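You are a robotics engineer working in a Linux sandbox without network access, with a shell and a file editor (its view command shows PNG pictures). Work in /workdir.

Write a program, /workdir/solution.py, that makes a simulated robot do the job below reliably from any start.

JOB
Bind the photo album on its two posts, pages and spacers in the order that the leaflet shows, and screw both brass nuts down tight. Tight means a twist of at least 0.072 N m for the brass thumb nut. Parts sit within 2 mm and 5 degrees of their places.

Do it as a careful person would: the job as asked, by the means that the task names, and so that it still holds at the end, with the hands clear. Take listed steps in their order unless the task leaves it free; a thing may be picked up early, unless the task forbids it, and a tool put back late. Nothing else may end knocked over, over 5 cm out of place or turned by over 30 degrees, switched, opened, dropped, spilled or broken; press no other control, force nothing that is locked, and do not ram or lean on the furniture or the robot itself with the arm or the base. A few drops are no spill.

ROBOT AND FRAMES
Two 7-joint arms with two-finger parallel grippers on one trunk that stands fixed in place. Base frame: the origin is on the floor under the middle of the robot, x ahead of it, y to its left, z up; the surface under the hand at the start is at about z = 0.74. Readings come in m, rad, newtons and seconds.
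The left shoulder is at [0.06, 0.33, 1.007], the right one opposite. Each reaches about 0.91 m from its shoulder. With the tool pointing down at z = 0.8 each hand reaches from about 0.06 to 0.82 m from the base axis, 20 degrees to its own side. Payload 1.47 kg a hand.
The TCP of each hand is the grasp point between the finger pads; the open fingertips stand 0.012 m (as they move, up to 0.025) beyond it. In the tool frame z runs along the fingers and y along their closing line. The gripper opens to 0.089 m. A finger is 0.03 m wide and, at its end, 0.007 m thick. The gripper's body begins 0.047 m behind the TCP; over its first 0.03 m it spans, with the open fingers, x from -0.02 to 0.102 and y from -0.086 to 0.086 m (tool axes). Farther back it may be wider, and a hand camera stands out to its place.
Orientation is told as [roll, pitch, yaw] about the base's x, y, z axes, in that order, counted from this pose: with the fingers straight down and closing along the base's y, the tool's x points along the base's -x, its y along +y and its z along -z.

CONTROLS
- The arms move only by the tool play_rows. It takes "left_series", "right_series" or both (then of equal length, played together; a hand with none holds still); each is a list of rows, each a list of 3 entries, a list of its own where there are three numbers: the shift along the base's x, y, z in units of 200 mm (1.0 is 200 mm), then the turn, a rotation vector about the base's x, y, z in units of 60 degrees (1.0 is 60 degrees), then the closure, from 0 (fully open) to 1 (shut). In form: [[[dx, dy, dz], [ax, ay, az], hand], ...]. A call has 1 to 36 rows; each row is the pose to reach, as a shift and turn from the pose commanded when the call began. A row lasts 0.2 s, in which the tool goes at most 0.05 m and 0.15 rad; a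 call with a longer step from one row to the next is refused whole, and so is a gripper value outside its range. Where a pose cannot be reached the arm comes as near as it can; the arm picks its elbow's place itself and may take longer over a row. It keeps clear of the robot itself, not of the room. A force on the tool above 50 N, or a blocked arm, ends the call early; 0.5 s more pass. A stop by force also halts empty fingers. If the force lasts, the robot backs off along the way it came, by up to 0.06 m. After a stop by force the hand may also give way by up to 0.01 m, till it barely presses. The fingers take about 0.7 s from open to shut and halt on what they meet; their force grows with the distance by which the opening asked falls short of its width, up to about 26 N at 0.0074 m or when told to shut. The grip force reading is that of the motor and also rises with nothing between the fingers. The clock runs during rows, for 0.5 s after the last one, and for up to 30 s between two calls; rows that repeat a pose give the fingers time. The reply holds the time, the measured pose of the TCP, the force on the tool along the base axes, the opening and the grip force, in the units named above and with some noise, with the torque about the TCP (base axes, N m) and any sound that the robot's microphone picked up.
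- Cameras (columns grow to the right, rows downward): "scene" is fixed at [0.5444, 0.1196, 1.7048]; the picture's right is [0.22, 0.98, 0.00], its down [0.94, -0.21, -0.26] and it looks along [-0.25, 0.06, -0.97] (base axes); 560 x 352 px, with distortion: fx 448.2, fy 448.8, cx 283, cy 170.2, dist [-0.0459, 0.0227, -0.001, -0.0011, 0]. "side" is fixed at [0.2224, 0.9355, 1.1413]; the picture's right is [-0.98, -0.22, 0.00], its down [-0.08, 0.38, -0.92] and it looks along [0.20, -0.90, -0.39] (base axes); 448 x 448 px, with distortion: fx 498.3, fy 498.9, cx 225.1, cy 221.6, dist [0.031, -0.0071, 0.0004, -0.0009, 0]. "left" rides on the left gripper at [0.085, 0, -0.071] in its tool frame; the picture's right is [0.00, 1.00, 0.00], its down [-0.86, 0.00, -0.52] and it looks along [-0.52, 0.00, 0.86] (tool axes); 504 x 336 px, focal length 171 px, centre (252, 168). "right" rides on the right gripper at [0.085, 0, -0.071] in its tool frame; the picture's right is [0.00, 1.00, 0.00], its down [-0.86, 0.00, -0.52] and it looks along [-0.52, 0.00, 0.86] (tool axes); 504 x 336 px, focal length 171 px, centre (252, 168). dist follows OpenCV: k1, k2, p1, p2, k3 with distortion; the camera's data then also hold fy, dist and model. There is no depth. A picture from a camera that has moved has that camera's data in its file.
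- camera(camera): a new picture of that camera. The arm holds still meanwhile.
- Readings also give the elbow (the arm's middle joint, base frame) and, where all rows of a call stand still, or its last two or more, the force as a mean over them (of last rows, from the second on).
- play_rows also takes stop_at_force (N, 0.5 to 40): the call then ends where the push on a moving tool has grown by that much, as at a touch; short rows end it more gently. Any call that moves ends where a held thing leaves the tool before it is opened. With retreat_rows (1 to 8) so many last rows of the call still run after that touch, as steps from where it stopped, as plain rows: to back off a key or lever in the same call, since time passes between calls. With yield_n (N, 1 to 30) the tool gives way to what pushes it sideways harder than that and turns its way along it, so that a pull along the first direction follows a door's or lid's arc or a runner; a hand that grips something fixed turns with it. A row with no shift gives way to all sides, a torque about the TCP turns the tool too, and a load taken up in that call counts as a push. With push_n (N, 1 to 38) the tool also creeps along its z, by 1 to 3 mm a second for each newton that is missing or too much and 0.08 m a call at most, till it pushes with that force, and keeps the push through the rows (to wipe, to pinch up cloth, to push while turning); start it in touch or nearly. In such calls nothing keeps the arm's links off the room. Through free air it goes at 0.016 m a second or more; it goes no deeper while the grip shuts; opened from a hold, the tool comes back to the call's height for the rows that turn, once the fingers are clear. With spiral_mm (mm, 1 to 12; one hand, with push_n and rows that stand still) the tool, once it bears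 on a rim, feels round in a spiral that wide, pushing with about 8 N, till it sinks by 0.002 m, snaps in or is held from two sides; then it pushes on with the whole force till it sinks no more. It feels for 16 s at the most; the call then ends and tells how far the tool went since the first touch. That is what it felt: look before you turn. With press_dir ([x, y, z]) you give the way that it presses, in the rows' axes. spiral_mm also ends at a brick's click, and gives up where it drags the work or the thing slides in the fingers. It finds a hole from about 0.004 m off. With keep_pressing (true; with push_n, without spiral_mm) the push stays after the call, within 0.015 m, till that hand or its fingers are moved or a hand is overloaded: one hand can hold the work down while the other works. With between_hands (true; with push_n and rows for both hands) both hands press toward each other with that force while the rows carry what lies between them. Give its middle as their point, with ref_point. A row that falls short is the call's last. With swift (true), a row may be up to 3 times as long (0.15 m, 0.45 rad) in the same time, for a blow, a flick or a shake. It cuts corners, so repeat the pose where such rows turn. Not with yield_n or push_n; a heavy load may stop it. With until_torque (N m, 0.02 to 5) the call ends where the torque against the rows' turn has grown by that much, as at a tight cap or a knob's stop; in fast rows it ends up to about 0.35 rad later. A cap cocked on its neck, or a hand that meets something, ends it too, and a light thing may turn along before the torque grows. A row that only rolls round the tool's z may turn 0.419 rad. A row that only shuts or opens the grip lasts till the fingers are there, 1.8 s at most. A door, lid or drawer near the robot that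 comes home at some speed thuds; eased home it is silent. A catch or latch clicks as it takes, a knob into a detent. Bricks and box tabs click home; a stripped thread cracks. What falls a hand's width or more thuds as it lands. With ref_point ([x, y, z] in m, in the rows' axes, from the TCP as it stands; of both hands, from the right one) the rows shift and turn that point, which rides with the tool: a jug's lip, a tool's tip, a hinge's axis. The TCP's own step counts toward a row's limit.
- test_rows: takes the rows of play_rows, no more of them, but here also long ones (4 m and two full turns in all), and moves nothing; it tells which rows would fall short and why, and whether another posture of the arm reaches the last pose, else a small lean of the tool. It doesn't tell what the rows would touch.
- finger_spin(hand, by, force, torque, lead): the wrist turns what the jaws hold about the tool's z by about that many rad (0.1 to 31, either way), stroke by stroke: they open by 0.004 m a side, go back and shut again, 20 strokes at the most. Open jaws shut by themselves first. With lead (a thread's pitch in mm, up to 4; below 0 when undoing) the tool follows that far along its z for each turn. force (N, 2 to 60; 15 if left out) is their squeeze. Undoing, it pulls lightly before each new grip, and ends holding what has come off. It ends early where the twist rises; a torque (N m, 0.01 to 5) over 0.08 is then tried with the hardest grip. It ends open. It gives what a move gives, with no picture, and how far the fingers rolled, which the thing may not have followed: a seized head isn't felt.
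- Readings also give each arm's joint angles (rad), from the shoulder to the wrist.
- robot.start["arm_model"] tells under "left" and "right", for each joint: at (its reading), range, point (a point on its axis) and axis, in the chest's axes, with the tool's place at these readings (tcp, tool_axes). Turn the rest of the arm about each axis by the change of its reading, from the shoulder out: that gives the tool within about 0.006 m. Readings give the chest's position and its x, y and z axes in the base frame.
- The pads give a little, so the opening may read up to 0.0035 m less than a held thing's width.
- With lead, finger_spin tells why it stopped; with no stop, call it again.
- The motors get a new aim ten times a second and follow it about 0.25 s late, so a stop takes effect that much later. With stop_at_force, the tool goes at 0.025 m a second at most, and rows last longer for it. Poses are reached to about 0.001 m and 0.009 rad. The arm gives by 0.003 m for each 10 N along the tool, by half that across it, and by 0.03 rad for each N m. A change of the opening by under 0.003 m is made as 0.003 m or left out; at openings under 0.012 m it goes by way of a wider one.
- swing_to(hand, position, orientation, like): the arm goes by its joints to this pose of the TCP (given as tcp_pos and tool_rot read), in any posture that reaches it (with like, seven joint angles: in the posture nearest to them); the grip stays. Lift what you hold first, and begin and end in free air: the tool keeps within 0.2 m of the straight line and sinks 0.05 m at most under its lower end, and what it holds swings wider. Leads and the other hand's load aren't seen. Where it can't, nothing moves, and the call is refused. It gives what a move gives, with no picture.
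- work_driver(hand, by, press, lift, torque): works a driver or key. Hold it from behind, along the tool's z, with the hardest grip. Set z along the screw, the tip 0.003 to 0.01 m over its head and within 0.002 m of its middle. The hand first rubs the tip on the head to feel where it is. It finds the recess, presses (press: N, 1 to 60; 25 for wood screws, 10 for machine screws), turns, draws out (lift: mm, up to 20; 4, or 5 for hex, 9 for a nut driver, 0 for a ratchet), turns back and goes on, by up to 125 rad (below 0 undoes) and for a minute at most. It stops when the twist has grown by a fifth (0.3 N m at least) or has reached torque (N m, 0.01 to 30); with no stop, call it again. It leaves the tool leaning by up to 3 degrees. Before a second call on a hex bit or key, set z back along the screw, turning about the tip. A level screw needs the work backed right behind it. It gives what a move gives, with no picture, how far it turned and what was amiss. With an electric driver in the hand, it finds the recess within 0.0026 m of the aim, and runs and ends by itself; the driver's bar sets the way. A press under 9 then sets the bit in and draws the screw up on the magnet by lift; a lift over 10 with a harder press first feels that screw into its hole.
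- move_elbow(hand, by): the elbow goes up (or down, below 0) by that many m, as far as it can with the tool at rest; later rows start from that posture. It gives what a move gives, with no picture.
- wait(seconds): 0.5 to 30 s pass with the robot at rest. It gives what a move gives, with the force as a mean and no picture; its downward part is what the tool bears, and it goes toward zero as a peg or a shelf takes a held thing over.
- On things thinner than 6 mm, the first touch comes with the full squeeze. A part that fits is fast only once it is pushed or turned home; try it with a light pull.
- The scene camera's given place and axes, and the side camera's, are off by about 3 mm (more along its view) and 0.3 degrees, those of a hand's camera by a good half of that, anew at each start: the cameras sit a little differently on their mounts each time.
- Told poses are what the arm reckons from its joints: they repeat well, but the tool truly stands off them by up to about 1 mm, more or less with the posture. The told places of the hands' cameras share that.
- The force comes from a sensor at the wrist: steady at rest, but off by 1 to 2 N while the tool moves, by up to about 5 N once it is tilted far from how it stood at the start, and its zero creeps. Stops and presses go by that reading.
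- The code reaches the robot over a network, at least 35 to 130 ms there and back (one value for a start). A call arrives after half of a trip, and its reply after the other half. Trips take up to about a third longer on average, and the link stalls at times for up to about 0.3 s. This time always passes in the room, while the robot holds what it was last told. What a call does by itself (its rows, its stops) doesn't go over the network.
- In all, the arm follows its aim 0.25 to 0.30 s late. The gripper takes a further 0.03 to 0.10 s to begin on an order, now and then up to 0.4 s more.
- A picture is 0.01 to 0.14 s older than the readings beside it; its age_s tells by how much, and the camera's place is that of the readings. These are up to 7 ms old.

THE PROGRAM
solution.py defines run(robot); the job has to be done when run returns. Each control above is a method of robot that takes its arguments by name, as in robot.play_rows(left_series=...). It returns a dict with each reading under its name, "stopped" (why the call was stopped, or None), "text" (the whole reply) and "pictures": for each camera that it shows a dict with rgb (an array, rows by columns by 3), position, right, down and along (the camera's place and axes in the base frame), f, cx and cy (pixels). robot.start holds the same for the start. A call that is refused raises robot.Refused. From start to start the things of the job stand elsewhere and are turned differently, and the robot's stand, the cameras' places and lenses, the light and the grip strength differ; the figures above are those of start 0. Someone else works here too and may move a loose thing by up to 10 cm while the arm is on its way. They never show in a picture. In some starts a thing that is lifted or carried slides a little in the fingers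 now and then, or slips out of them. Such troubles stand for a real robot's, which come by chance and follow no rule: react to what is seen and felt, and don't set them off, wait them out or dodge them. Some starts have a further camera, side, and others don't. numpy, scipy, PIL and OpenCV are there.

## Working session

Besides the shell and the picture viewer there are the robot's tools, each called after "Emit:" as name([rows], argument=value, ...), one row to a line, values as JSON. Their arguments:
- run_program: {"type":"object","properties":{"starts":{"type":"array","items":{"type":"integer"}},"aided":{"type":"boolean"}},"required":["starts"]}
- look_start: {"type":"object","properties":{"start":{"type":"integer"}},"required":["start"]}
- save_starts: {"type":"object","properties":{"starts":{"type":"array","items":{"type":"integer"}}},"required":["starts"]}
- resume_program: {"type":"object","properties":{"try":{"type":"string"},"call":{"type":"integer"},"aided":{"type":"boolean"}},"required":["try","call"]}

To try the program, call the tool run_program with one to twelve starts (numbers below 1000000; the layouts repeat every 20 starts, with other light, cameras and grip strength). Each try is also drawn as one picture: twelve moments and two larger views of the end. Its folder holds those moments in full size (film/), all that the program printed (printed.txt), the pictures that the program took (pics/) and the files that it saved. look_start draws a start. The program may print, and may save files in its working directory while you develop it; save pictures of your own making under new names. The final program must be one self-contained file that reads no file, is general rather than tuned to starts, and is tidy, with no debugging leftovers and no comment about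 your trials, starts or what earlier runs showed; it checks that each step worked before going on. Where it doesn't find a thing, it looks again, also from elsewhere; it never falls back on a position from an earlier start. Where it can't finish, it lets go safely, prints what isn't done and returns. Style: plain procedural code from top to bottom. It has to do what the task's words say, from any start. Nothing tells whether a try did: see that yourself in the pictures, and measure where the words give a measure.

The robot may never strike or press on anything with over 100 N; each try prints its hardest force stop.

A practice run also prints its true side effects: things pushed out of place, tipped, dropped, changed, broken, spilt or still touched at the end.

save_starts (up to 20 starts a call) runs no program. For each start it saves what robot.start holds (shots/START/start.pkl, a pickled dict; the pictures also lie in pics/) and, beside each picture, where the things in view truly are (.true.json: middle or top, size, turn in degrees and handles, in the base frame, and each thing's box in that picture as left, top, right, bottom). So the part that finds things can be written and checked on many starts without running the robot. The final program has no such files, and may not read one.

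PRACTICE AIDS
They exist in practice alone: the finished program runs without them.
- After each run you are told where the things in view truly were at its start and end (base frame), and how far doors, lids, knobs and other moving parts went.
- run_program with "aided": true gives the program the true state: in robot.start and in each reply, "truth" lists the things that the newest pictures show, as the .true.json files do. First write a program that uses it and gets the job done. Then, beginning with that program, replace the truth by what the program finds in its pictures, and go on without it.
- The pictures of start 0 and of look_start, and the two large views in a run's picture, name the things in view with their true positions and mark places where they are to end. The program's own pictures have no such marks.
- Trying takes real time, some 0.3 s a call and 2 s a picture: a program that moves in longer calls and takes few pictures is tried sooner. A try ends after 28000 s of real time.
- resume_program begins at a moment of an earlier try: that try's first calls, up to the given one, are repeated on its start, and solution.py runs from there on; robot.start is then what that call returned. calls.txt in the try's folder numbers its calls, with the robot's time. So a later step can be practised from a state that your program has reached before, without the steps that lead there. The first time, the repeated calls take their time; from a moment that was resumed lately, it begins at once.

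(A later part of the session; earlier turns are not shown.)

```bash
cd /workdir && sed -n 1,520p solution.py
```

```text
"""Bind the photo album: thread pages, spacers and cover on the two posts, then screw both nuts down."""
import cv2
import numpy as np
from scipy.ndimage import gaussian_filter1d
from scipy.spatial.transform import Rotation

MM = 0.001
PI = np.pi
HANDS = ("left", "right")
SIDE = {"left": 1, "right": -1}
UP = np.array([0.0, 0.0, 1.0])

# Heights in the base frame (m).
TABLE = 0.740
BOARD = TABLE + 8 * MM
RIBS = TABLE + 15.8 * MM
TRAVEL = TABLE + 0.085
CARRY = TABLE + 0.093
SWING = TABLE + 0.135

# Sizes (mm). A flat part's frame lies midway between its holes or posts, on the plate's underside,
# with x towards the spine and z up.
PAGES = ("blue", "red", "orange", "green")
ORDER = ("blue", "spacer", "red", "spacer", "orange", "spacer", "green", "cover")
TAB = {"blue": 21, "red": 7, "orange": -7, "green": -21}
PLATE = {
    "page": dict(x=(-105, 11), half=28, thick=2.4, under=0, grip=-12),
    "spacer": dict(x=(-11, 11), half=28, thick=3, under=0, grip=0),
    "cover": dict(x=(-105, 11), half=28, thick=4, under=3, grip=-12),
    "back": dict(x=(-107, 13), half=30, thick=5.6, under=0, grip=0),
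}
STRIP_END = -23
POST_Y, POST_RADIUS, POST_SHOULDER, POST_TOP, HOLE_RADIUS = 18, 2.35, 32, 40, 3
NUT_RADIUS, NUT_TOP_RADIUS, NUT_HEIGHT, NUT_MIDDLE = 7.4, 6.5, 13, 6.7
THREAD_PITCH, THREAD_LENGTH = 0.8, 4.8
BOARD_HALF = (140, 125)
FULL_GAP = 88.9
CARRY_CLEAR = 75
GRIPPER = [(x, y, -47) for x in (-20, 105) for y in (-86, 86)]

# The tool's lean, and its yaw, at which a nut that is let go tips over by a quarter turn.
NUT_TIP, NUT_TIP_YAW = np.radians(72), np.radians(120)

# Hue, its tolerance (degrees) and the range of saturation, after white balance.
COLOURS = {
    "teal": (185, 13, 0.20, 0.70),
    "blue": (208, 12, 0.25, 0.70),
    "red": (7, 13, 0.40, 0.90),
    "orange": (32, 13, 0.48, 0.90),
    "green": (101, 20, 0.27, 0.60),
    "tan": (37, 10, 0.25, 0.50),
    "pink": (348, 16, 0.30, 0.80),
    "brass": (44, 12, 0.54, 1.10),
    "plain": (0, 999, -1.0, 0.21),
}

# Shifts (m) of the places from which the hands look over the table, one for each round of a search.
SURVEYS = ((0, 0, 0), (-0.1, -0.06, -0.03), (0.04, 0.07, -0.03), (-0.12, 0.02, -0.07), (-0.03, -0.1, -0.08))

# Sideways offsets (mm) at which a hole is tried on a post, in turn.
PROBES = ((0, 0), (-0.8, 0), (0.8, 0), (0, 0), (0, 0.8), (0, -0.8), (-0.8, 0.8), (0.8, -0.8), (-1.6, 0), (1.6, 0),
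          (-0.8, -0.8), (0.8, 0.8))

# Twists (N m) at which a nut is tightened, in turn, till one is reached.
TWISTS = (0.125, 0.11, 0.1, 0.09, 0.085, 0.085)

# What the program knows: the robot, its last readings, the commanded poses and the things seen.
state = {}


class Failed(Exception):
    """A step that could not be done."""


# ---------------------------------------------------------------- geometry

def wrap(angle):
    return (angle + PI) % (2 * PI) - PI


def rotation(vector):
    return Rotation.from_rotvec(vector).as_matrix()


def frame(position, axes=np.eye(3)):
    pose = np.eye(4)
    pose[:3, :3], pose[:3, 3] = axes, position
    return pose


def flat(position, yaw):
    return frame(position, rotation(yaw * UP))


def turned_over(pose):
    return pose @ np.diag([1.0, -1.0, -1.0, 1.0])


def blend(a, b, share):
    turn = Rotation.from_matrix(b[:3, :3] @ a[:3, :3].T).as_rotvec()
    return frame(a[:3, 3] + share * (b[:3, 3] - a[:3, 3]), rotation(share * turn) @ a[:3, :3])


def place_of(pose, millimetres):
    """Points given in mm in a thing's frame, in m in the base frame."""
    return np.asarray(millimetres, float) * MM @ pose[:3, :3].T + pose[:3, 3]


def yaw_of(pose):
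    return np.arctan2(-pose[0, 1], pose[1, 1])


def apart(a, b):
    """Horizontal distance between two places."""
    return np.hypot(a[0] - b[0], a[1] - b[1])


def covers(pose, xs, half, points):
    """Which points lie over a rectangle (mm) in a pose's frame."""
    local = place_of(np.linalg.inv(pose), points / MM) / MM
    return (xs[0] < local[..., 0]) & (local[..., 0] < xs[1]) & (np.abs(local[..., 1]) < half)


def kind_of(part):
    return "page" if part in PAGES else part


def colour_of(part):
    return {"spacer": "tan", "cover": "teal", "back": "teal"}.get(part, part)


# ---------------------------------------------------------------- arms

def tool(position, yaw, tilt=0.0):
    """A tool pose: fingers down, turned by yaw, and leaning by tilt so that its camera rises."""
    return frame(position, Rotation.from_euler("yz", [tilt, yaw]).as_matrix() @ np.diag([-1.0, 1.0, -1.0]))


def finger_length(gap):
    """How far (mm) the fingertips stand beyond the TCP at an opening (mm)."""
    return np.sqrt(55 ** 2 - (gap / 2 - 9) ** 2) - 29.8


def command(control, **arguments):
    """Call one of the robot's controls and keep its readings."""
    try:
        reply = getattr(state["robot"], control)(**arguments)
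    except state["robot"].Refused as refusal:
        raise Failed(str(refusal))
    state["now"] = {**state["now"], **reply}
    return reply


def attempt(step, *arguments):
    """What a step returns, or None if it fails."""
    try:
        return step(*arguments)
    except Failed as trouble:
        print("Trying another way, as %s." % trouble)
        return None


def measured(hand):
    now = state["now"]
    axes = Rotation.from_euler("xyz", now[hand + "_tool_rot"]).as_matrix() @ np.diag([-1.0, 1.0, -1.0])
    return frame(now[hand + "_tcp_pos"], axes)


def opening(hand):
    return state["now"][hand + "_width"] / MM


def shoulder(hand):
    return np.array(state["model"][hand]["point"][0]) + state["now"]["chest position"]


def reach(hand, position):
    return apart(shoulder(hand), position)


def bearing(hand, position):
    """The angle by which the arm has to swing inward to point at a place."""
    offset = position - shoulder(hand)
    return -SIDE[hand] * np.arctan2(offset[1], offset[0])


def wrist_angle(hand, pose):
    """The last joint's angle at a pose, with the elbow straight above the arm."""
    return wrap(bearing(hand, pose[:3, 3]) - PI + SIDE[hand] * yaw_of(pose))


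def forward(hand, joints):
    """The tool's pose, and each joint's point and axis."""
    model = state["model"][hand]
    link, points, axes = frame(state["now"]["chest position"]), [], []
    for point, axis, angle in zip(np.array(model["point"]), np.array(model["axis"]), joints - model["at"]):
        axis = axis / np.linalg.norm(axis)
        points.append(place_of(link, point / MM))
        axes.append(link[:3, :3] @ axis)
        turn = rotation(axis * angle)
        link = link @ frame(point - turn @ point, turn)
    return link @ frame(model["tcp"], np.array(model["tool_axes"]).T), np.array(points), np.array(axes)


def solve_joints(hand, pose, twist):
    """Joint angles that reach a pose with the upper arm at a given twist; None if there are none."""
    joints = np.array([bearing(hand, pose[:3, 3]) - twist, 0.3, twist, 1.8, 0, 1.0, wrist_angle(hand, pose)])
    free = [0, 1, 3, 4, 5, 6]
    for _ in range(60):
        at, points, axes = forward(hand, joints)
        turn = Rotation.from_matrix(pose[:3, :3] @ at[:3, :3].T).as_rotvec()
        error = np.r_[pose[:3, 3] - at[:3, 3], 0.3 * turn]
        if np.linalg.norm(error) < 0.3 * MM:
            return np.r_[joints[:6], wrap(joints[6])]
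        jacobian = np.vstack([np.cross(axes, at[:3, 3] - points).T, 0.3 * axes.T])[:, free]
        step = jacobian.T @ np.linalg.solve(jacobian @ jacobian.T + 1e-4 * np.eye(6), error)
        joints[free] += step / max(1, np.abs(step).max() / 0.4)
    return None


def posture(hand, pose):
    """Joint angles for a pose with the elbow up and no farther out than the shoulder, as a wall may stand beside it."""
    for twist in np.arange(0, 1.3, 0.2):
        joints = solve_joints(hand, pose, twist)
        if joints is None or SIDE[hand] * (forward(hand, joints)[1][3] - shoulder(hand))[1] < 2 * MM:
            break
    return joints


def margin(hand, pose):
    """How far (rad) the arm is from its joints' ends and from being stretched straight at a pose."""
    joints = posture(hand, pose)
    if joints is None:
        return -1.0
    low, high = np.array(state["model"][hand]["range"]).T
    return min((joints - low).min(), (high - joints).min(), joints[3] - 0.6)


def play(hand, poses, **options):
    """Play rows through the given tool poses. Tells whether they ended at a touch that was asked for.

    Rows count from the commanded pose, which is not told, so it is tracked and drawn towards the readings.
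    """
    start, closure = state["aim"][hand], float(np.clip(1 - state["gap"][hand] / FULL_GAP, 0, 1))
    rows = [[((pose[:3, 3] - start[:3, 3]) / 0.2).tolist(),
             (Rotation.from_matrix(pose[:3, :3] @ start[:3, :3].T).as_rotvec() / (PI / 3)).tolist(), closure]
            for pose in poses]
    stopped = command("play_rows", **{hand + "_series": rows}, **options)["stopped"]
    way, at = poses[-1][:3, 3] - start[:3, 3], measured(hand)
    if stopped and "row's line" in stopped and np.linalg.norm(way) > 0.1 * MM:
        share = (at[:3, 3] - start[:3, 3]) @ way / (way @ way)
        state["aim"][hand] = frame(start[:3, 3] + share * way, start[:3, :3])
        return True
    if stopped or np.linalg.norm(at[:3, 3] - poses[-1][:3, 3]) > 8 * MM:
        state["aim"][hand] = at
        raise Failed(stopped or "the %s arm fell short" % hand)
    state["aim"][hand] = blend(poses[-1], at, 0.35 * (np.linalg.norm(way) > 2 * MM))
    return False


def move(hand, goal, step=30, **options):
    """Move straight to a pose by step mm a row, turning the way that the wrist's range allows."""
    start = state["aim"][hand]
    shift = goal[:3, 3] - start[:3, 3]
    wrist = state["now"][hand + "_joint angles"][6] + bearing(hand, goal[:3, 3]) - bearing(hand, start[:3, 3])
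    spin = wrap(yaw_of(goal) - yaw_of(start))
    if abs(wrist + SIDE[hand] * spin) > PI and abs(spin) > 0.3:
        spin -= 2 * PI * np.sign(spin)
    bend = Rotation.from_matrix(rotation(-spin * UP) @ goal[:3, :3] @ start[:3, :3].T).as_rotvec()
    count = int(max(np.linalg.norm(shift) / (step * MM), np.hypot(spin, np.linalg.norm(bend)) / 0.14)) + 1
    poses = [frame(start[:3, 3] + share * shift, rotation(share * spin * UP) @ rotation(share * bend) @ start[:3, :3])
             for share in np.arange(1, count + 1) / count]
    batch = 20 if abs(spin) > 2.8 else 32
    return any(play(hand, poses[first:first + batch] + [goal] * (first + batch >= count), **options)
               for first in range(0, count, batch))


def at_height(pose, z):
    return frame([pose[0, 3], pose[1, 3], z], pose[:3, :3])


def rise(hand, z=TRAVEL, step=20):
    if state["aim"][hand][2, 3] < z - MM:
        move(hand, at_height(state["aim"][hand], z), step=step)


def lower(hand, z, step, force=3.0):
    """Go straight down, gently. Tells whether something was touched."""
    return move(hand, at_height(state["aim"][hand], z), step=step, stop_at_force=force)


def set_gap(hand, gap):
    """Open or shut the fingers to a gap (mm) and return the opening reached."""
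    state["gap"][hand] = gap
    play(hand, [state["aim"][hand]] * 3)
    return opening(hand)


def swing(hand, pose):
    """Rise, and go through free air to a high pose by the joints, which also sets the elbow right."""
    joints = posture(hand, pose)
    if joints is None:
        raise Failed("a pose is out of the %s arm's reach" % hand)
    rise(hand, SWING)
    angles = Rotation.from_matrix(pose[:3, :3] @ np.diag([-1.0, 1.0, -1.0])).as_euler("xyz")
    try:
        stopped = command("swing_to", hand=hand, position=pose[:3, 3].tolist(), orientation=angles.tolist(),
                          like=joints.tolist())["stopped"]
    except Failed:
        move(hand, pose)
        return
    state["aim"][hand] = measured(hand) if stopped else pose
    if stopped:
        raise Failed(stopped)


def park(hand):
    """Take a hand up and out of the other one's way."""
    goal = tool([0.40, 0.50 if hand == "left" else -0.30, TABLE + 0.17], PI)
    if np.linalg.norm(goal - state["aim"][hand]) > 0.01:
        swing(hand, goal)


def make_room(hand, position):
    other = HANDS[1 - HANDS.index(hand)]
    if apart(state["aim"][other][:3, 3], position) < 0.38:
        park(other)


def travel(hand, goal):
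    """Take an empty hand over everything on the table to a pose, and open it."""
    make_room(hand, goal[:3, 3])
    rise(hand)
    state["gap"][hand] = FULL_GAP
    if apart(state["aim"][hand][:3, 3], goal[:3, 3]) > 0.12:
        swing(hand, at_height(goal, SWING))
    move(hand, at_height(goal, max(goal[2, 3], TRAVEL)))
    if goal[2, 3] < TRAVEL - 2 * MM:
        move(hand, goal)


def carry(hand, goal, height, step=25):
    """Take a held thing up to a height of the tool, across, and down to a pose."""
    rise(hand, height, step=10)
    make_room(hand, goal[:3, 3])
    move(hand, at_height(goal, max(height, goal[2, 3])), step=step)
    if goal[2, 3] < height - MM:
        move(hand, goal, step=10)


def grasp(hand, goal, width, slack=10, floor=False, spare=3):
    """Come down with the fingers slack mm wider than a thing, and shut them on it at the goal pose.

    Fingertips that are to end on a floor feel for it, and bear on it lightly so as not to ride up over a thin edge.
    They may be held up spare mm too high.
    """
    growth = (finger_length(width) - finger_length(width + slack)) * MM
    state["gap"][hand] = width + slack
    move(hand, at_height(goal, state["aim"][hand][2, 3]))
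    move(hand, at_height(goal, goal[2, 3] + (9 + spare) * MM), step=15)
    if lower(hand, goal[2, 3] - (growth + 4 * MM) * floor, 2) or floor:
        z = measured(hand)[2, 3] + growth
        if z > goal[2, 3] + spare * MM:
            raise Failed("the fingers came down on something")
        move(hand, at_height(goal, z - 1.2 * MM))
    set_gap(hand, width + 3)
    if abs(set_gap(hand, width - 8) - width + 1) > 3:
        raise Failed("the fingers missed what they were to take")


def let_go(hand, slack=10):
    set_gap(hand, min(opening(hand) + slack, FULL_GAP))
    rise(hand, max(TRAVEL, state["aim"][hand][2, 3] + 0.02), step=12)


def is_holding(hand):
    return opening(hand) > state["gap"][hand] + 4


def nearer_hand(*positions):
    """The hand for which some places lie best: not stretched out, and not folded up."""
    return min(HANDS, key=lambda hand: max(abs(reach(hand, position) - 0.42) for position in positions))


# ---------------------------------------------------------------- pictures

def project(pic, points):
    offset = np.asarray(points, float) - pic["position"]
    depth = np.maximum(offset @ pic["along"], 1e-3)
    x, y = np.clip(offset @ pic["right"] / depth, -4, 4), np.clip(offset @ pic["down"] / depth, -4, 4)
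    if "dist" in pic:
        k1, k2, p1, p2, k3 = pic["dist"]
        r = x * x + y * y
        gain = 1 + k1 * r + k2 * r ** 2 + k3 * r ** 3
        x, y = x * gain + 2 * p1 * x * y + p2 * (r + 2 * x * x), y * gain + p1 * (r + 2 * y * y) + 2 * p2 * x * y
    return np.stack([pic["f"] * x + pic["cx"] - 0.5, pic.get("fy", pic["f"]) * y + pic["cy"] - 0.5], -1)


def sample(image, pixels, method=cv2.INTER_LINEAR):
    """An image's values at a two-dimensional array of pixel places; zero outside it."""
    pixels = np.float32(pixels)
    return cv2.remap(image, pixels[..., 0], pixels[..., 1], method)


def grid(centre, half, z, cell):
    """A level grid of points about a centre; rows run along y and columns along x."""
    x, y = (centre[k] + np.arange(-half[k], half[k], cell) for k in (0, 1))
    return np.stack(np.broadcast_arrays(x[None, :], y[:, None], z), -1)


def free_view(pic, pose, gap):
    """A mask of the pixels of a hand's picture that its own gripper does not hide."""
    mask = np.ones(pic["rgb"].shape[:2], np.float32)
    mask[292:] = 0
    tip, inner = finger_length(gap), gap / 2
    for side in (1, -1):
        for near, far in (((inner - 0.3, inner + 9, tip), (inner - 0.3, inner + 15, tip - 36)),
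                          ((inner - 2, inner + 22, tip - 28), (20, 75, -45))):
            corners = [(x, side * y, z) for *ys, z in (near, far) for y in ys for x in (-16, 17)]
            cv2.fillConvexPoly(mask, cv2.convexHull(np.int32(np.round(project(pic, place_of(pose, corners))))), 0)
    return cv2.erode(mask, np.ones((3, 3)))


def white_balance(pic):
    """Gains that give the table, the commonest pale surface in the work area, its grey-green."""
    colours = sample(pic["image"], project(pic, grid((0.48, 0.1), (0.16, 0.6), TABLE, 5 * MM))).reshape(-1, 3)
    pale = (colours.min(1) > 45) & (colours.max(1) < 245) & (np.ptp(colours, axis=1) < 0.3 * colours.max(1))
    colours = colours[pale]
    if len(colours) < 100:
        return np.ones(3)
    greenness = colours[:, 1] / colours[:, 0]
    table = np.median(colours[greenness > np.median(greenness)], 0)
    return table.mean() / table * [0.985, 1.06, 0.955]


def prepare(camera, reply):
    """A reply's picture with its camera's place corrected, a mask of the free view, and hue and saturation."""
    pic = dict(reply["pictures"][camera], camera=camera, like={})
    pic["image"] = np.float32(pic["rgb"])
    pic["free"] = np.ones(pic["rgb"].shape[:2], np.float32)
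    if camera in HANDS:
        pic["tool"] = measured(camera)
        pic["position"] = pic["position"] + pic["tool"][:3, :3] @ state["mount"].get(camera, np.zeros(3))
        pic["free"] = free_view(pic, pic["tool"], opening(camera))
    if camera not in state["balance"]:
        state["balance"][camera] = white_balance(pic)
    balanced = cv2.GaussianBlur(pic["image"], (0, 0), 0.6) * np.float32(state["balance"][camera] / 255)
    pic["hsv"] = cv2.cvtColor(balanced, cv2.COLOR_RGB2HSV)
    return pic


def look(camera):
    return prepare(camera, command("camera", camera=camera))


def likeness(pic, colour):
    """For each pixel, from 0 to 1, how well it matches one of the COLOURS."""
    if colour not in pic["like"]:
        hue, saturation, value = np.moveaxis(pic["hsv"], 2, 0)
        middle, spread, low, high = COLOURS[colour]
        terms = (2 - np.abs((hue - middle + 180) % 360 - 180) / spread * 1.5, (saturation - low) / 0.08 + 0.5,
                 (high - saturation) / 0.08 + 0.5, (value - 0.04) / 0.05)
        pic["like"][colour] = np.float32(np.prod(np.clip(terms, 0, 1), 0))
    return pic["like"][colour]


# ---------------------------------------------------------------- finding things roughly: templates

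def template(part):
    """Patches (colour, x range, y range, weight) in a part's frame; a perfect match scores about 1."""
    plate, colour = PLATE[kind_of(part)], colour_of(part)
    (tail, head), half = plate["x"], plate["half"]
    if part in PAGES:
        tail = STRIP_END + 1
    patches = [(colour, tail + 1, head - 1, 1 - half, half - 1, 0.7 if part in PAGES else 1.0),
               (colour, head + 1.5, head + 6, -half, half, -0.25),
               (colour, tail, head, half + 1.5, half + 6, -0.25), (colour, tail, head, -half - 6, -half - 1.5, -0.25)]
    if part in PAGES:
        return patches + [(colour, -114, -106, TAB[part] - 5, TAB[part] + 5, 0.2), ("plain", -99, -27, -22, 22, -0.25),
                          ("plain", -26, -22.5, -25, 25, 0.15), ("plain", -100, -26, 23, 26, 0.05),
                          ("plain", -100, -26, -26, -23, 0.05)]
    patches.append((colour, tail - 6, tail - 1.5, -half, half, -0.25))
    if part == "cover":
        patches += [("pink", -50, -38, -7, 7, 0.2), ("teal", -84, -72, -19, 19, -0.4)]
    if part == "back":
        patches += [("pink", -60, -34, -7, 7, -0.6), ("plain", -84, -10, -19, 19, -1.0)]
    return patches


def match(pic, patches, points, yaws):
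    """The best score, and its yaw, of a template laid at each point of a grid."""
    cell = (points[0, 1, 0] - points[0, 0, 0]) / MM
    pixels = project(pic, points)
    free = sample(pic["free"], pixels)
    size = int(np.hypot(np.abs([p[1:3] for p in patches]).max(), np.abs([p[3:5] for p in patches]).max()) / cell) + 1
    steps = np.arange(-size, size + 1) * cell
    layers = {name: sample(likeness(pic, name), pixels) * free for name in {p[0] for p in patches}}
    scores = np.zeros((len(yaws),) + free.shape, np.float32)
    for score, yaw in zip(scores, yaws):
        x = steps[None, :] * np.cos(yaw) + steps[:, None] * np.sin(yaw)
        y = steps[:, None] * np.cos(yaw) - steps[None, :] * np.sin(yaw)
        for name, values in layers.items():
            kernel = np.zeros(x.shape, np.float32)
            for _, x0, x1, y0, y1, weight in (p for p in patches if p[0] == name):
                inside = (np.clip(np.minimum(x - x0, x1 - x) / cell + 0.5, 0, 1)
                          * np.clip(np.minimum(y - y0, y1 - y) / cell + 0.5, 0, 1))
                kernel += weight * inside / inside.sum()
            score += cv2.filter2D(values, -1, kernel, borderType=cv2.BORDER_CONSTANT)
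    return scores.max(0), np.asarray(yaws)[scores.argmax(0)]


def search(pic, part, z, centre=(0.48, 0.1), half=(0.3, 0.56), cell=2.5 * MM, yaws=None):
    """The likeliest poses of a part that lies at height z, each with its score, the best first."""
    if yaws is None:
        yaws = np.radians(np.arange(-90, 90, 7.5) if part in ("spacer", "back") else np.arange(-180, 180, 7.5))
    points = grid(centre, half, z + PLATE[kind_of(part)]["thick"] * MM, cell)
    score, yaw = match(pic, template(part), points, yaws)
    found = []
    while len(found) < 5 and score.max() > 0.35:
        best = np.unravel_index(score.argmax(), score.shape)
```

```bash
cd /workdir && sed -n 520,1060p solution.py
```

```text
        best = np.unravel_index(score.argmax(), score.shape)
        found.append((float(score[best]), flat([*points[best][:2], z], yaw[best])))
        score[np.linalg.norm(points - points[best], axis=2) < 0.022] = 0
    return found


# ---------------------------------------------------------------- finding things exactly: edges

def line(a, b, outward, count):
    """Edge samples along a line: rows of point (mm), direction and outward direction."""
    a, b = np.array(a, float), np.array(b, float)
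    points = a + (b - a) * (np.arange(count)[:, None] + 0.5) / count
    return np.hstack([points, np.tile(np.r_[(b - a) / np.linalg.norm(b - a), outward], (count, 1))])


def arc(centre, radius, angles):
    outward = np.stack([np.cos(angles), np.sin(angles), 0 * angles], 1)
    return np.hstack([centre + radius * outward, np.cross(UP, outward), outward])


def plate_edges(part, eye):
    """The outline of a part's plain plate as seen from eye (mm, in its frame)."""
    plate = PLATE[kind_of(part)]
    (tail, head), half, top = plate["x"], plate["half"], plate["thick"]
    z = -plate["under"] if eye[0] > head else top
    edges = [line((head, 4 - half, z), (head, half - 4, z), (1, 0, 0), 20)]
    if part in PAGES:
        tail = STRIP_END
    else:
        z = 0 if eye[0] < tail else top
        edges.append(line((tail, 4 - half, z), (tail, half - 4, z), (-1, 0, 0), 16))
    for side in (1, -1):
        z = 0 if side * eye[1] > half else top
        edges.append(line((tail + 3, side * half, z), (head - 3, side * half, z), (0, side, 0), 8 + (head - tail) // 6))
    return np.vstack(edges)


def hole_edges(part):
    top = PLATE[kind_of(part)]["thick"]
    return np.vstack([arc((0, side * POST_Y, top), HOLE_RADIUS, np.arange(12) * PI / 6) for side in (1, -1)])


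def post_edges(eye, bottom, side):
    """The outline of a post, from a height (mm) up to its tip."""
    centre = np.array([0, side * POST_Y, 0])
    facing = np.arctan2(eye[1] - centre[1], eye[0] - centre[0])
    edges = [arc(centre + (POST_TOP - 1) * UP, POST_RADIUS, facing + PI + np.linspace(-1.1, 1.1, 5))]
    for outward in (np.array([-np.sin(facing), np.cos(facing), 0]) * way for way in (1, -1)):
        foot = centre + POST_RADIUS * outward
        edges.append(line(foot + bottom * UP, foot + (POST_TOP - 1) * UP, outward, 8))
    return np.vstack(edges)


def nut_edges(eye, face=False):
    """A nut's outline as seen from eye (mm), with the whole rim of the end in view if face is set.

    Its frame lies at its middle, with z towards its closed, narrower end.
    """
    half, angles = NUT_HEIGHT / 2, np.arange(24) * PI / 12
    slope = (NUT_RADIUS - NUT_TOP_RADIUS) / NUT_HEIGHT
    limit = (NUT_RADIUS + NUT_TOP_RADIUS) / 2 - slope * eye[2]
    facing = np.cos(angles) * eye[0] + np.sin(angles) * eye[1] > limit
    edges = []
    for end, radius in ((1, NUT_TOP_RADIUS), (-1, NUT_RADIUS)):
        in_view = end * eye[2] > half
        edges.append(arc(end * half * UP, radius, angles[(facing != in_view) | (face and in_view)]))
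        edges[-1][:, 8] = end
        angle = np.arctan2(eye[1], eye[0]) + end * np.arccos(np.clip(limit / np.hypot(*eye[:2]), -1, 1))
        outward = np.array([np.cos(angle), np.sin(angle), 0])
        edges.append(line(NUT_RADIUS * outward - half * UP, NUT_TOP_RADIUS * outward + half * UP, outward, 5))
    return np.vstack(edges)


def find_edges(pic, pose, edges, span, colour):
    """Search span pixels across each edge: for where a colour ends, or without one for the sharpest change.

    Returns the pixel found, the edge's normal in the picture, and whether it is in view and was found.
    """
    pixels = project(pic, place_of(pose, edges[:, :3]))
    along = project(pic, place_of(pose, edges[:, :3] + 0.1 * edges[:, 3:6])) - pixels
    normal = along[:, ::-1] * [1, -1] / (np.linalg.norm(along, axis=1, keepdims=True) + 1e-9)
    outward = project(pic, place_of(pose, edges[:, :3] + 0.1 * edges[:, 6:9])) - pixels
    normal *= np.where((normal * outward).sum(1) < 0, -1, 1)[:, None]
    steps = np.arange(-span - 2, span + 2.01, 0.25)
    path = pixels[:, None] + normal[:, None] * steps[None, :, None]
    if colour:
        slope = -gaussian_filter1d(sample(likeness(pic, colour), path), 4, axis=1, order=1, mode="nearest") * 30
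    else:
        slope = gaussian_filter1d(sample(pic["image"], path, cv2.INTER_CUBIC), 2.5, axis=1, order=1, mode="nearest")
        slope = np.linalg.norm(slope, axis=2)
    peak = (slope * (1 - 0.3 * (steps / span) ** 2))[:, 8:-8].argmax(1) + 8
    before, top, after = (slope[np.arange(len(peak)), peak + k] for k in (-1, 0, 1))
    offset = steps[peak] + 0.25 * np.clip((before - after) / (2 * (before - 2 * top + after) - 1e-9), -2, 2)
    seen = sample(pic["free"], path[:, [len(steps) // 2 - 6, len(steps) // 2 + 6]]).min(1) > 0.99
    return pixels + normal * offset[:, None], normal, seen, seen & (top > 1.0) & (peak > 8) & (peak < len(steps) - 9)


def fit(pics, pose, edges_from, spread, spans, colour=None):
    """Move a pose till the edges that edges_from(eye) lists lie on those in the pictures.

    spread tells how far it may be off: x, y, z in mm and three turns in degrees, in its own frame.
    Returns the pose and the share of the edges in view that agree with it.
    """
    def moved(change):
        return pose @ frame(change[:3] * MM, rotation(np.radians(change[3:])))

    def misses(change):
        return np.concatenate([((project(pic, place_of(moved(change), edges[:, :3])) - pixel) * normal).sum(1)[found]
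                               for pic, edges, (pixel, normal, _, found) in views])

    change, prior = np.zeros(6), 1 / np.square(np.maximum(spread, 1e-3))
    for span in spans:
        views = []
        for pic in pics:
            edges = edges_from(place_of(np.linalg.inv(moved(change)), pic["position"] / MM) / MM)
            views.append((pic, edges, find_edges(pic, moved(change), edges, span, colour)))
        for _ in range(3):
            miss = misses(change)
            jacobian = np.stack([(misses(change + 0.01 * axis) - miss) / 0.01 for axis in np.eye(6)], 1)
            weighted = jacobian.T / (1 + (miss / (0.25 * span)) ** 2)
            change -= np.linalg.solve(weighted @ jacobian + np.diag(prior), weighted @ miss + prior * change)
    seen = sum(view[2][2].sum() for view in views)
    return moved(change), (np.abs(misses(change)) < 0.9).sum() / max(seen, 0.5 * sum(len(view[1]) for view in views))


def calibrate(hand, pic):
    """Find how the camera sits on its mount from where it sees the open fingers."""
    edges = np.vstack([edge for side in (1, -1) for edge in (
        line((14.6, side * 52.3, 9.5), (14.6, side * 52.3, -3), (0, side, 0), 10),
        line((10.6, side * 44.8, 11.05), (-11.8, side * 44.8, 11.05), (0, -side, 0), 14),
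        line((-14.8, side * 44.8, 8), (-14.8, side * 44.8, -17), (0, -side, 0), 12),
        line((14.6, side * 47.3, 11.05), (14.6, side * 51.3, 11.05), (0, 0, 1), 3))])
    nominal = frame(pic["position"], pic["tool"][:3, :3]) @ frame([-0.085, 0, 0.071])
    whole = dict(pic, free=np.ones_like(pic["free"]))
    fingers, share = fit([whole], nominal, lambda eye: edges, (3, 3, 3, 0, 0, 0), (7, 5, 3, 2, 1.5, 1.5))
    if share > 0.75:
        state["mount"][hand] = -(np.linalg.inv(nominal) @ fingers)[:3, 3]
    return share > 0.75


def hide(pic, pose, xs, half, zs):
    """A picture in which what a box covers (mm, in a pose's frame) no longer counts as in view."""
    corners = [(x, y, z) for x in xs for y in (-half, half) for z in zs]
    mask = np.ones_like(pic["free"])
    cv2.fillConvexPoly(mask, cv2.convexHull(np.int32(np.round(project(pic, place_of(pose, corners))))), 0)
    return dict(pic, free=pic["free"] * cv2.erode(mask, np.ones((5, 5))))


def part_edges(part, eye):
    if part == "back":
        return np.vstack([plate_edges(part, eye), post_edges(eye, 12, 1), post_edges(eye, 12, -1)])
    return np.vstack([plate_edges(part, eye), hole_edges(part)])


def fit_plate(pics, part, pose, spread):
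    """A flat part's exact pose from a rough one, and how well the pictures agree."""
    pose, rough = fit(pics, pose, lambda eye: plate_edges(part, eye), spread, (8, 5, 3), colour_of(part))
    fits = [fit(pics, pose @ frame([shift * MM, 0, 0]), lambda eye: part_edges(part, eye), np.minimum(spread, 2),
                (2.5, 1.5, 1.5)) for shift in (0, -1.5, 1.5)]
    pose, share = max(fits, key=lambda result: result[1])
    return pose, min(share, rough + 0.3)


def fit_held(pic, part, hold, spread):
    """A held part's pose in the tool's frame, and how well the picture agrees. The pads centre and square it."""
    squared = turned_over(frame([hold[0, 3], 0, hold[2, 3]], rotation([0, -np.arcsin(hold[2, 0]), 0])))
    fits = [fit([pic], pic["tool"] @ squared @ frame([0, 0, drop * MM], rotation([roll, 0, 0])),
                lambda eye: part_edges(part, eye), (spread, 0.2, 1.5 + spread, 3, 2, 0.3), (4, 2.5, 1.5, 1.5))
            for drop, roll in ((0, 0), (0, 0.07), (0, -0.07), (-2.5, 0), (2.5, 0))]
    pose, share = max(fits, key=lambda result: result[1])
    return np.linalg.inv(pic["tool"]) @ pose, share


def droop(before, after, hold):
    """By how much (rad) the tail of a held part has sunk between two pictures, going by the pattern on its face."""
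    face = [[(x, y, 3) for x in range(-104, -24, 2)] for y in range(-22, 23, 2)]

    def pattern(pic, pose):
        values = sample(cv2.GaussianBlur(pic["image"], (0, 0), 1), project(pic, place_of(pic["tool"] @ pose, face)))
        values -= values.mean((0, 1))
        return values / np.linalg.norm(values)

    first = pattern(before, hold)
    return max(((first * pattern(after, hold @ frame([x * MM, 0, 0], rotation([0, -angle, 0])))).sum(), angle)
               for angle in np.radians(np.arange(0, 41, 2)) for x in range(-6, 7, 2))[1]


def stack_height(parts):
    """The height (mm) of the album with these parts on its back."""
    return sum(PLATE[kind_of(part)]["thick"] + PLATE[kind_of(part)]["under"] for part in ["back", *parts])


def nut_seat(side):
    """The middle (mm, in the album's frame) of a nut that is screwed down."""
    return np.array([0, side * POST_Y, stack_height(ORDER) + NUT_HEIGHT / 2])


def album_edges(eye):
    """The back's end, each post that is known to be bare, and each nut that is known to be down."""
    edges = [line((13, -26, 0), (13, 26, 0), (1, 0, 0), 24)]
    for side, post in state["posts"].items():
        if post == "capped":
            edges.append(nut_edges(eye - nut_seat(side), True) + np.r_[nut_seat(side), np.zeros(6)])
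        elif post == "bare":
            edges.append(post_edges(eye, stack_height(state["stack"]) + 1, side))
    return np.vstack(edges)


def fit_album(pics, pose):
    """The album's exact pose from a close guess, and how well the pictures agree."""
    start = flat([pose[0, 3], pose[1, 3], TABLE], yaw_of(pose))
    return max((fit(pics, start @ frame([shift * MM, 0, 0]), album_edges, (2, 2, 0.5, 0, 0, 3), (4, 2.5, 1.5, 1.5))
                for shift in (0, -1.5, 1.5)), key=lambda result: result[1])


# ---------------------------------------------------------------- looking for the flat parts

def over(pose, x, z=TRAVEL):
    """The tool above a point x mm along a part, closing across it, with its camera on the spine's side."""
    return tool([*place_of(pose, (x, 0, 0))[:2], z], yaw_of(pose) + PI)


def middle_of(part, pose):
    return place_of(pose, (np.mean(PLATE[kind_of(part)]["x"]), 0, 0))


def reversed_pose(part, pose):
    """The pose, half a turn round, at which a part's plain plate would cover the same place."""
    tail, head = PLATE[kind_of(part)]["x"]
    return pose @ flat([(head + (STRIP_END if part in PAGES else tail)) * MM, 0, 0], PI)


def look_along(hand, pose):
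    """Two close pictures of a flat part, or of the album, from different places."""
    pics = []
    for x in (-10, -55):
        travel(hand, over(pose, x, TRAVEL + 0.005))
        pics.append(look(hand))
    return pics


def ahead(points):
    """How far places lie beyond the middle of the boards, towards the leaflet that leans behind them."""
    return points[..., 0] - np.mean([board[0, 3] for board in state["boards"]])


def shows_posts(pic, pose):
    """From 0 to 1, how much brass there is about where an album at this pose has the tops of its posts."""
    album, brass = flat([*pose[:2, 3], TABLE], yaw_of(pose)), cv2.blur(likeness(pic, "brass"), (3, 3))
    points = [[(x, side * POST_Y + y, POST_TOP - 3) for x in range(-6, 7) for y in range(-8, 9)] for side in (1, -1)]
    return sample(brass, project(pic, place_of(album, points))).max(1).mean()


def shows_holes(pic, pose):
    """From 0 to about 1, how much stands out from the plate about where a part at this pose has its holes."""
    spots = np.linalg.norm(cv2.GaussianBlur(pic["image"], (0, 0), 1.2) - cv2.medianBlur(pic["rgb"], 13), axis=2)
    points = [[(x, side * POST_Y + y, 3) for x in range(-4, 5) for y in range(-3, 4)] for side in (1, -1)]
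    return sample(spots / 60, project(pic, place_of(pose, points))).max(1).min()


def right_way_round(pic, part, pose, rough):
    """A part's pose or its reverse, whichever shows the posts or holes; in doubt, the one nearer to a rough pose."""
    def evidence(way):
        if part == "spacer":
            return 0
        return shows_posts(pic, way) if part == "back" else shows_holes(pic, way) + 0.15 * (way is pose)

    return max((pose, reversed_pose(part, pose)),
               key=lambda way: evidence(way) + 0.05 * np.cos(yaw_of(way) - yaw_of(rough)))


def survey(shift):
    """Pictures of the whole work place, from both hands and from above. The hand that is in the middle goes first."""
    for hand in sorted(HANDS, key=lambda hand: SIDE[hand] * (state["aim"][hand][1, 3] - 0.1)):
        swing(hand, tool(np.array([0.44, 0.1 + 0.22 * SIDE[hand], TABLE + 0.24]) + shift, PI, 0.3))
        set_gap(hand, FULL_GAP)
    state["survey"] = [look(hand) for hand in HANDS] + [look("scene")]


def find_board(pic):
    """The pose of the board below a hand's survey picture, or None. Its rim is lighter than the table beside it."""
    x, y = BOARD_HALF
    light = np.log(cv2.GaussianBlur(pic["image"][..., 0], (0, 0), 0.8) + 10)
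    pic["like"]["light"] = np.clip((light - cv2.GaussianBlur(light, (0, 0), 4)) / 0.04, -1, 1)
    patches = [patch for side in (1, -1) for near, far, weight in ((-8, -1, 0.125), (1, 8, -0.125)) for patch in (
        ("light", *sorted((side * (x + near), side * (x + far))), -y, y, weight),
        ("light", -x, x, *sorted((side * (y + near), side * (y + far))), weight))]
    points = grid(pic["tool"][:2, 3], (0.4, 0.36), BOARD, 3 * MM)
    score, yaw = match(pic, patches, points, np.radians(np.arange(-30, 31, 2)))
    score[np.abs(points[..., 1] - pic["tool"][1, 3]) > 0.2] = 0
    best = np.unravel_index(score.argmax(), score.shape)
    edges = np.vstack([edge for side in (1, -1) for edge in (
        line((side * x, -y, 0), (side * x, y, 0), (side, 0, 0), 30),
        line((-x, side * y, 0), (x, side * y, 0), (0, side, 0), 30))])
    pose, share = fit([pic], flat(points[best], yaw[best]), lambda eye: edges, (5, 5, 0, 0, 0, 3), (4, 2.5, 1.5))
    return pose if share > 0.6 and score[best] > 0.3 else None


def merged(hits, distance):
    """Hits (score, place, ...) from several pictures, each thing once, the best first; agreement adds to the score."""
    kept = []
    for hit in sorted(hits, key=lambda hit: -hit[0]):
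        twins = [entry for entry in kept if apart(entry[1], hit[1]) < distance]
        if twins:
            twins[0][0] += 0.3 * hit[0]
        else:
            kept.append(list(hit))
    return sorted(kept, key=lambda entry: -entry[0])


def find_boards():
    """The poses of the pages' board and of the cover's board."""
    for shift in SURVEYS:
        survey(shift)
        boards = [find_board(pic) for pic in state["survey"][:2]]
        if all(board is not None for board in boards):
            return boards
    raise Failed("the two boards were not found")


def candidates(part, z):
    """Rough poses of a part in the survey's pictures, the likeliest first."""
    hits = [(score - 0.15 * (pic["camera"] == "scene"), pose[:3, 3], pose)
            for pic in state["survey"] for score, pose in search(pic, part, z)]
    return [pose for score, _, pose in merged(hits, 0.016) if score > 0.45]


def is_bound(pose):
    return bool(state["stack"]) and apart(pose[:3, 3], state["album"][:3, 3]) < 0.008


def centre_on(hand, part, rough):
    """Bring the camera over the holes or posts of a part that is near a rough pose.

    Returns the picture and the part's pose in it, or None if no such part is in view.
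    """
    for _ in range(4):
        travel(hand, over(rough, -60, TRAVEL + 0.015))
        pic = look(hand)
        hits = search(pic, part, rough[2, 3], rough[:3, 3], (0.13, 0.13), 2 * MM)
        hits = [(score - 2 * apart(middle_of(part, pose), middle_of(part, rough)), pose) for score, pose in hits
                if score > 0.5 and not (part == "spacer" and is_bound(pose))]
        if not hits:
            return None
        pose = right_way_round(pic, part, max(hits, key=lambda hit: hit[0])[1], rough)
        if apart(pose[:3, 3], rough[:3, 3]) < 0.015 and abs(wrap(yaw_of(pose) - yaw_of(rough))) < 0.25:
            return pic, pose
        rough = pose
    return None


def find_part(hand, part, rough):
    """The exact pose of a loose part, from two close pictures; None if it is not near the rough pose."""
    found = centre_on(hand, part, rough)
    if not found:
        return None
    above, pose = found
    pose, _ = fit_plate([above], part, pose, (4, 4, 0, 0, 0, 5))
    move(hand, over(pose, -25, TRAVEL - 0.005))
    pics, eye = [above, look(hand)], above["position"]
    floors = (TABLE,) if part == "back" else (RIBS, BOARD, TABLE, TABLE + stack_height(state["stack"]) * MM)
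    level = [(z, 0, 0) for z in floors]
    leaning = [(TABLE + z * MM, roll, pitch) for z in (8, 18, 28, POST_TOP)
               for roll, pitch in ((0, -0.25), (0, 0.15), (0.25, 0), (-0.25, 0))]
    for lies, spread in ((level, (3, 3, 2, 1, 1, 4)), (leaning, (3, 3, 4, 6, 5, 4))):
        starts = [frame(eye + (pose[:3, 3] - eye) * (z - eye[2]) / (pose[2, 3] - eye[2]),
                        pose[:3, :3] @ rotation([roll, pitch, 0])) for z, roll, pitch in lies]
        exact, share = max((fit_plate(pics, part, start, spread) for start in starts), key=lambda result: result[1])
        if share > 0.6:
            return exact
    return None


def locate(part):
    """Find a loose part exactly. Returns the hand that is over it, and its pose."""
    for shift in (None, *SURVEYS):
        if shift is not None:
            survey(shift)
        places = [state["lost"].pop(part)] if part in state["lost"] else []
        places += [pose for pose in candidates(part, TABLE if part == "back" else RIBS)
                   if not any(apart(pose[:3, 3], gone[:3, 3]) < 0.015 for gone in state["taken"] if shift is None)
                   and not (part == "spacer" and is_bound(pose))]
        for rough in places[:3]:
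            if part == "spacer" and np.cos(yaw_of(rough)) < 0:
                rough = reversed_pose(part, rough)
            hand = nearer_hand(rough[:3, 3], state["place"][:3, 3])
            pose = attempt(find_part, hand, part, rough)
            if pose is not None:
                return hand, pose
    raise Failed("it was not found")


# ---------------------------------------------------------------- stacking

def binding_place():
    """Where to bind the album: aslant, with its tail by the pages' board, which keeps it from turning with the nuts."""
    board = state["boards"][0]
    for slant in np.radians([20, 25, 30, 35, 40]):
        corner = rotation(-slant * UP) @ [-107, 30, 0]
        place = place_of(board, np.array([15 - BOARD_HALF[0], -BOARD_HALF[1] - 4, 0]) - corner)
        if reach("right", place) < 0.68:
            break
    return flat([*place[:2], TABLE], yaw_of(board) - slant)


def move_album(hand):
    """Take the album by its two posts to the binding place: the bare back is carried, a filled one is slid."""
    edges = [side * (POST_Y + (POST_RADIUS if state["posts"][side] == "bare" else NUT_RADIUS)) for side in (1, -1)]
    width, middle = edges[0] - edges[1], frame([0, np.mean(edges) * MM, 0])
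    z = TABLE + (max(stack_height(state["stack"]) + 1.5, 15) + finger_length(width)) * MM
    grasp(hand, over(state["album"] @ middle, 0, z), width + 0.5, 12)
    lift = 0.002 if state["stack"] else 0.026
    carry(hand, over(state["place"] @ middle, 0, z + min(lift, 0.006)), z + lift)
    lower(hand, z - 0.002, 1.5)
    let_go(hand)
    state["album"] = state["place"]


def top_of(parts):
    """The uppermost of the album's parts, and its pose on the album."""
    part = (["back"] + parts)[-1]
    return part, state["album"] @ frame([0, 0, (stack_height(parts) - PLATE[kind_of(part)]["thick"]) * MM])


def measure_album(hand):
    """Measure the album again, after it may have shifted a little. Tells whether it is there."""
    pics = look_along(hand, state["album"])
    part, pose = top_of(state["stack"])
    pose, _ = fit(pics, pose, lambda eye: plate_edges(part, eye), (4, 4, 0, 0, 0, 6), (12, 8, 5, 3), colour_of(part))
    album, share = fit_album(pics, pose)
    if share > 0.55:
        state["album"] = album
    return share > 0.55


def find_album(hand):
    """Look for the album around its last place, by the uppermost part that is longer than a spacer."""
    part, pose = top_of(state["stack"][:-1] if state["stack"][-1:] == ["spacer"] else state["stack"])
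    found = centre_on(hand, part, pose)
    if found:
        state["album"] = flat([*found[1][:2, 3], TABLE], yaw_of(found[1]))
    return bool(found) and measure_album(hand)


def is_in_place():
    """Whether the album lies near enough to the binding place for the board to stop its tail."""
    offset = np.linalg.inv(state["place"]) @ state["album"]
    slack = 2.5 if state["stack"] else 1
    return np.linalg.norm(offset[:2, 3]) < 0.012 * slack and abs(yaw_of(offset)) < 0.12 * slack


def refind_album(hand=None):
    """Make sure where the album lies. Returns the hand that is over it."""
    if "album" in state:
        hand = hand or nearer_hand(state["album"][:3, 3])
        if measure_album(hand) or find_album(hand):
            return hand
        if state["stack"]:
            raise Failed("the album was not found again")
    hand, state["album"] = locate("back")
    return hand


def place_album():
    """See to it that the album lies at the binding place."""
    for _ in range(5):
        hand = refind_album()
        if is_in_place():
            return
        try:
            move_album(hand)
        except Failed as trouble:
            print("The album: %s." % trouble)
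            state["album"] = flat([*measured(hand)[:2, 3], TABLE], yaw_of(measured(hand)) + PI)
            put_down(hand)
    raise Failed("the album could not be put in place")


def put_down(hand):
    """Lower whatever a hand holds onto what lies below it, and take the hand away."""
    if is_holding(hand):
        attempt(lower, hand, TABLE + finger_length(opening(hand)) * MM, 2.5)
    attempt(let_go, hand)


def floor_under(position):
    """The height of what bears a loose thing that lies at a position."""
    for count in range(len(state["stack"]), -1, -1):
        parts = state["stack"][:count]
        top = TABLE + stack_height(parts) * MM
        tail, head = PLATE[kind_of(top_of(parts)[0])]["x"]
        if covers(state["album"], (tail - 15, head), 30, position) and position[2] > top - 4 * MM:
            return top
    return BOARD if position[2] > BOARD - 2.5 * MM else TABLE


def pick_part(hand, part, pose):
    """Take a flat part by its edges. Returns its pose in the tool's frame, and a picture of it as it was taken."""
    grip = PLATE[kind_of(part)]["grip"]
    underside = place_of(pose, (grip, 0, 0))
    floor = floor_under(underside)
    tips = max(underside[2] - 3.5 * MM, floor)
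    grasp(hand, over(pose, grip, tips + finger_length(56) * MM), 56, floor=tips < floor + 2 * MM, spare=6)
    pic = look(hand)
    return fit_held(pic, part, np.linalg.inv(measured(hand)) @ pose, 0.5)[0], pic


def straddle(hand, above, width):
    """Feel for the floor on either side of a thing below the tool.

    Returns the tool's pose, rolled to one side, at which each fingertip stands on its own floor.
    """
    def rolled(roll, z, gap):
        return at_height(above, z) @ frame([0, 0, 0], rotation([roll, 0, 0])) @ frame([0, 0, -finger_length(gap) * MM])

    gap, floors = width + 10, []
    set_gap(hand, gap)
    for side in (1, -1):
        move(hand, rolled(0.24 * side, TABLE + 0.04, gap), step=10)
        lower(hand, rolled(0.24 * side, TABLE, gap)[2, 3], 2)
        floors.append(place_of(measured(hand), (0, side * (gap / 2 + 7), finger_length(gap)))[2])
        rise(hand, rolled(0.24 * side, TABLE + 0.04, gap)[2, 3], step=10)
    return rolled(np.arctan((floors[1] - floors[0]) / ((gap + 5) * MM)), np.mean(floors), width)


def other_grips(part, pose):
    """Ways to take a part that lies awkwardly: the place's x and y (mm), the fingers' turn, and the width (mm)."""
    if part == "spacer":
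        turn = -np.copysign(PI / 2, yaw_of(pose))
        return [(0, y, turn, 22) for y in (0, 28, -28)] + [(x, 0, 0, 56) for x in (17, -17)]
    last = (-122, TAB[part], 0, 14) if part in PAGES else (-108, 0, 0, 56)
    return [(x, 0, 0, 56) for x in (-45, -85, 12)] + [last, (-12, 0, 0, 56)]


def lay_clear(hand, part, pose, count):
    """Take a part by one of its other grips, and lay it on the table between the boards."""
    x, y, turn, width = other_grips(part, pose)[count]
    grip = flat([x * MM, y * MM, 0], turn)
    clear = blend(*state["boards"], 0.5) @ frame([(65 - np.mean(PLATE[kind_of(part)]["x"])) * MM, 0, 0])
    state["lost"][part] = pose
    try:
```

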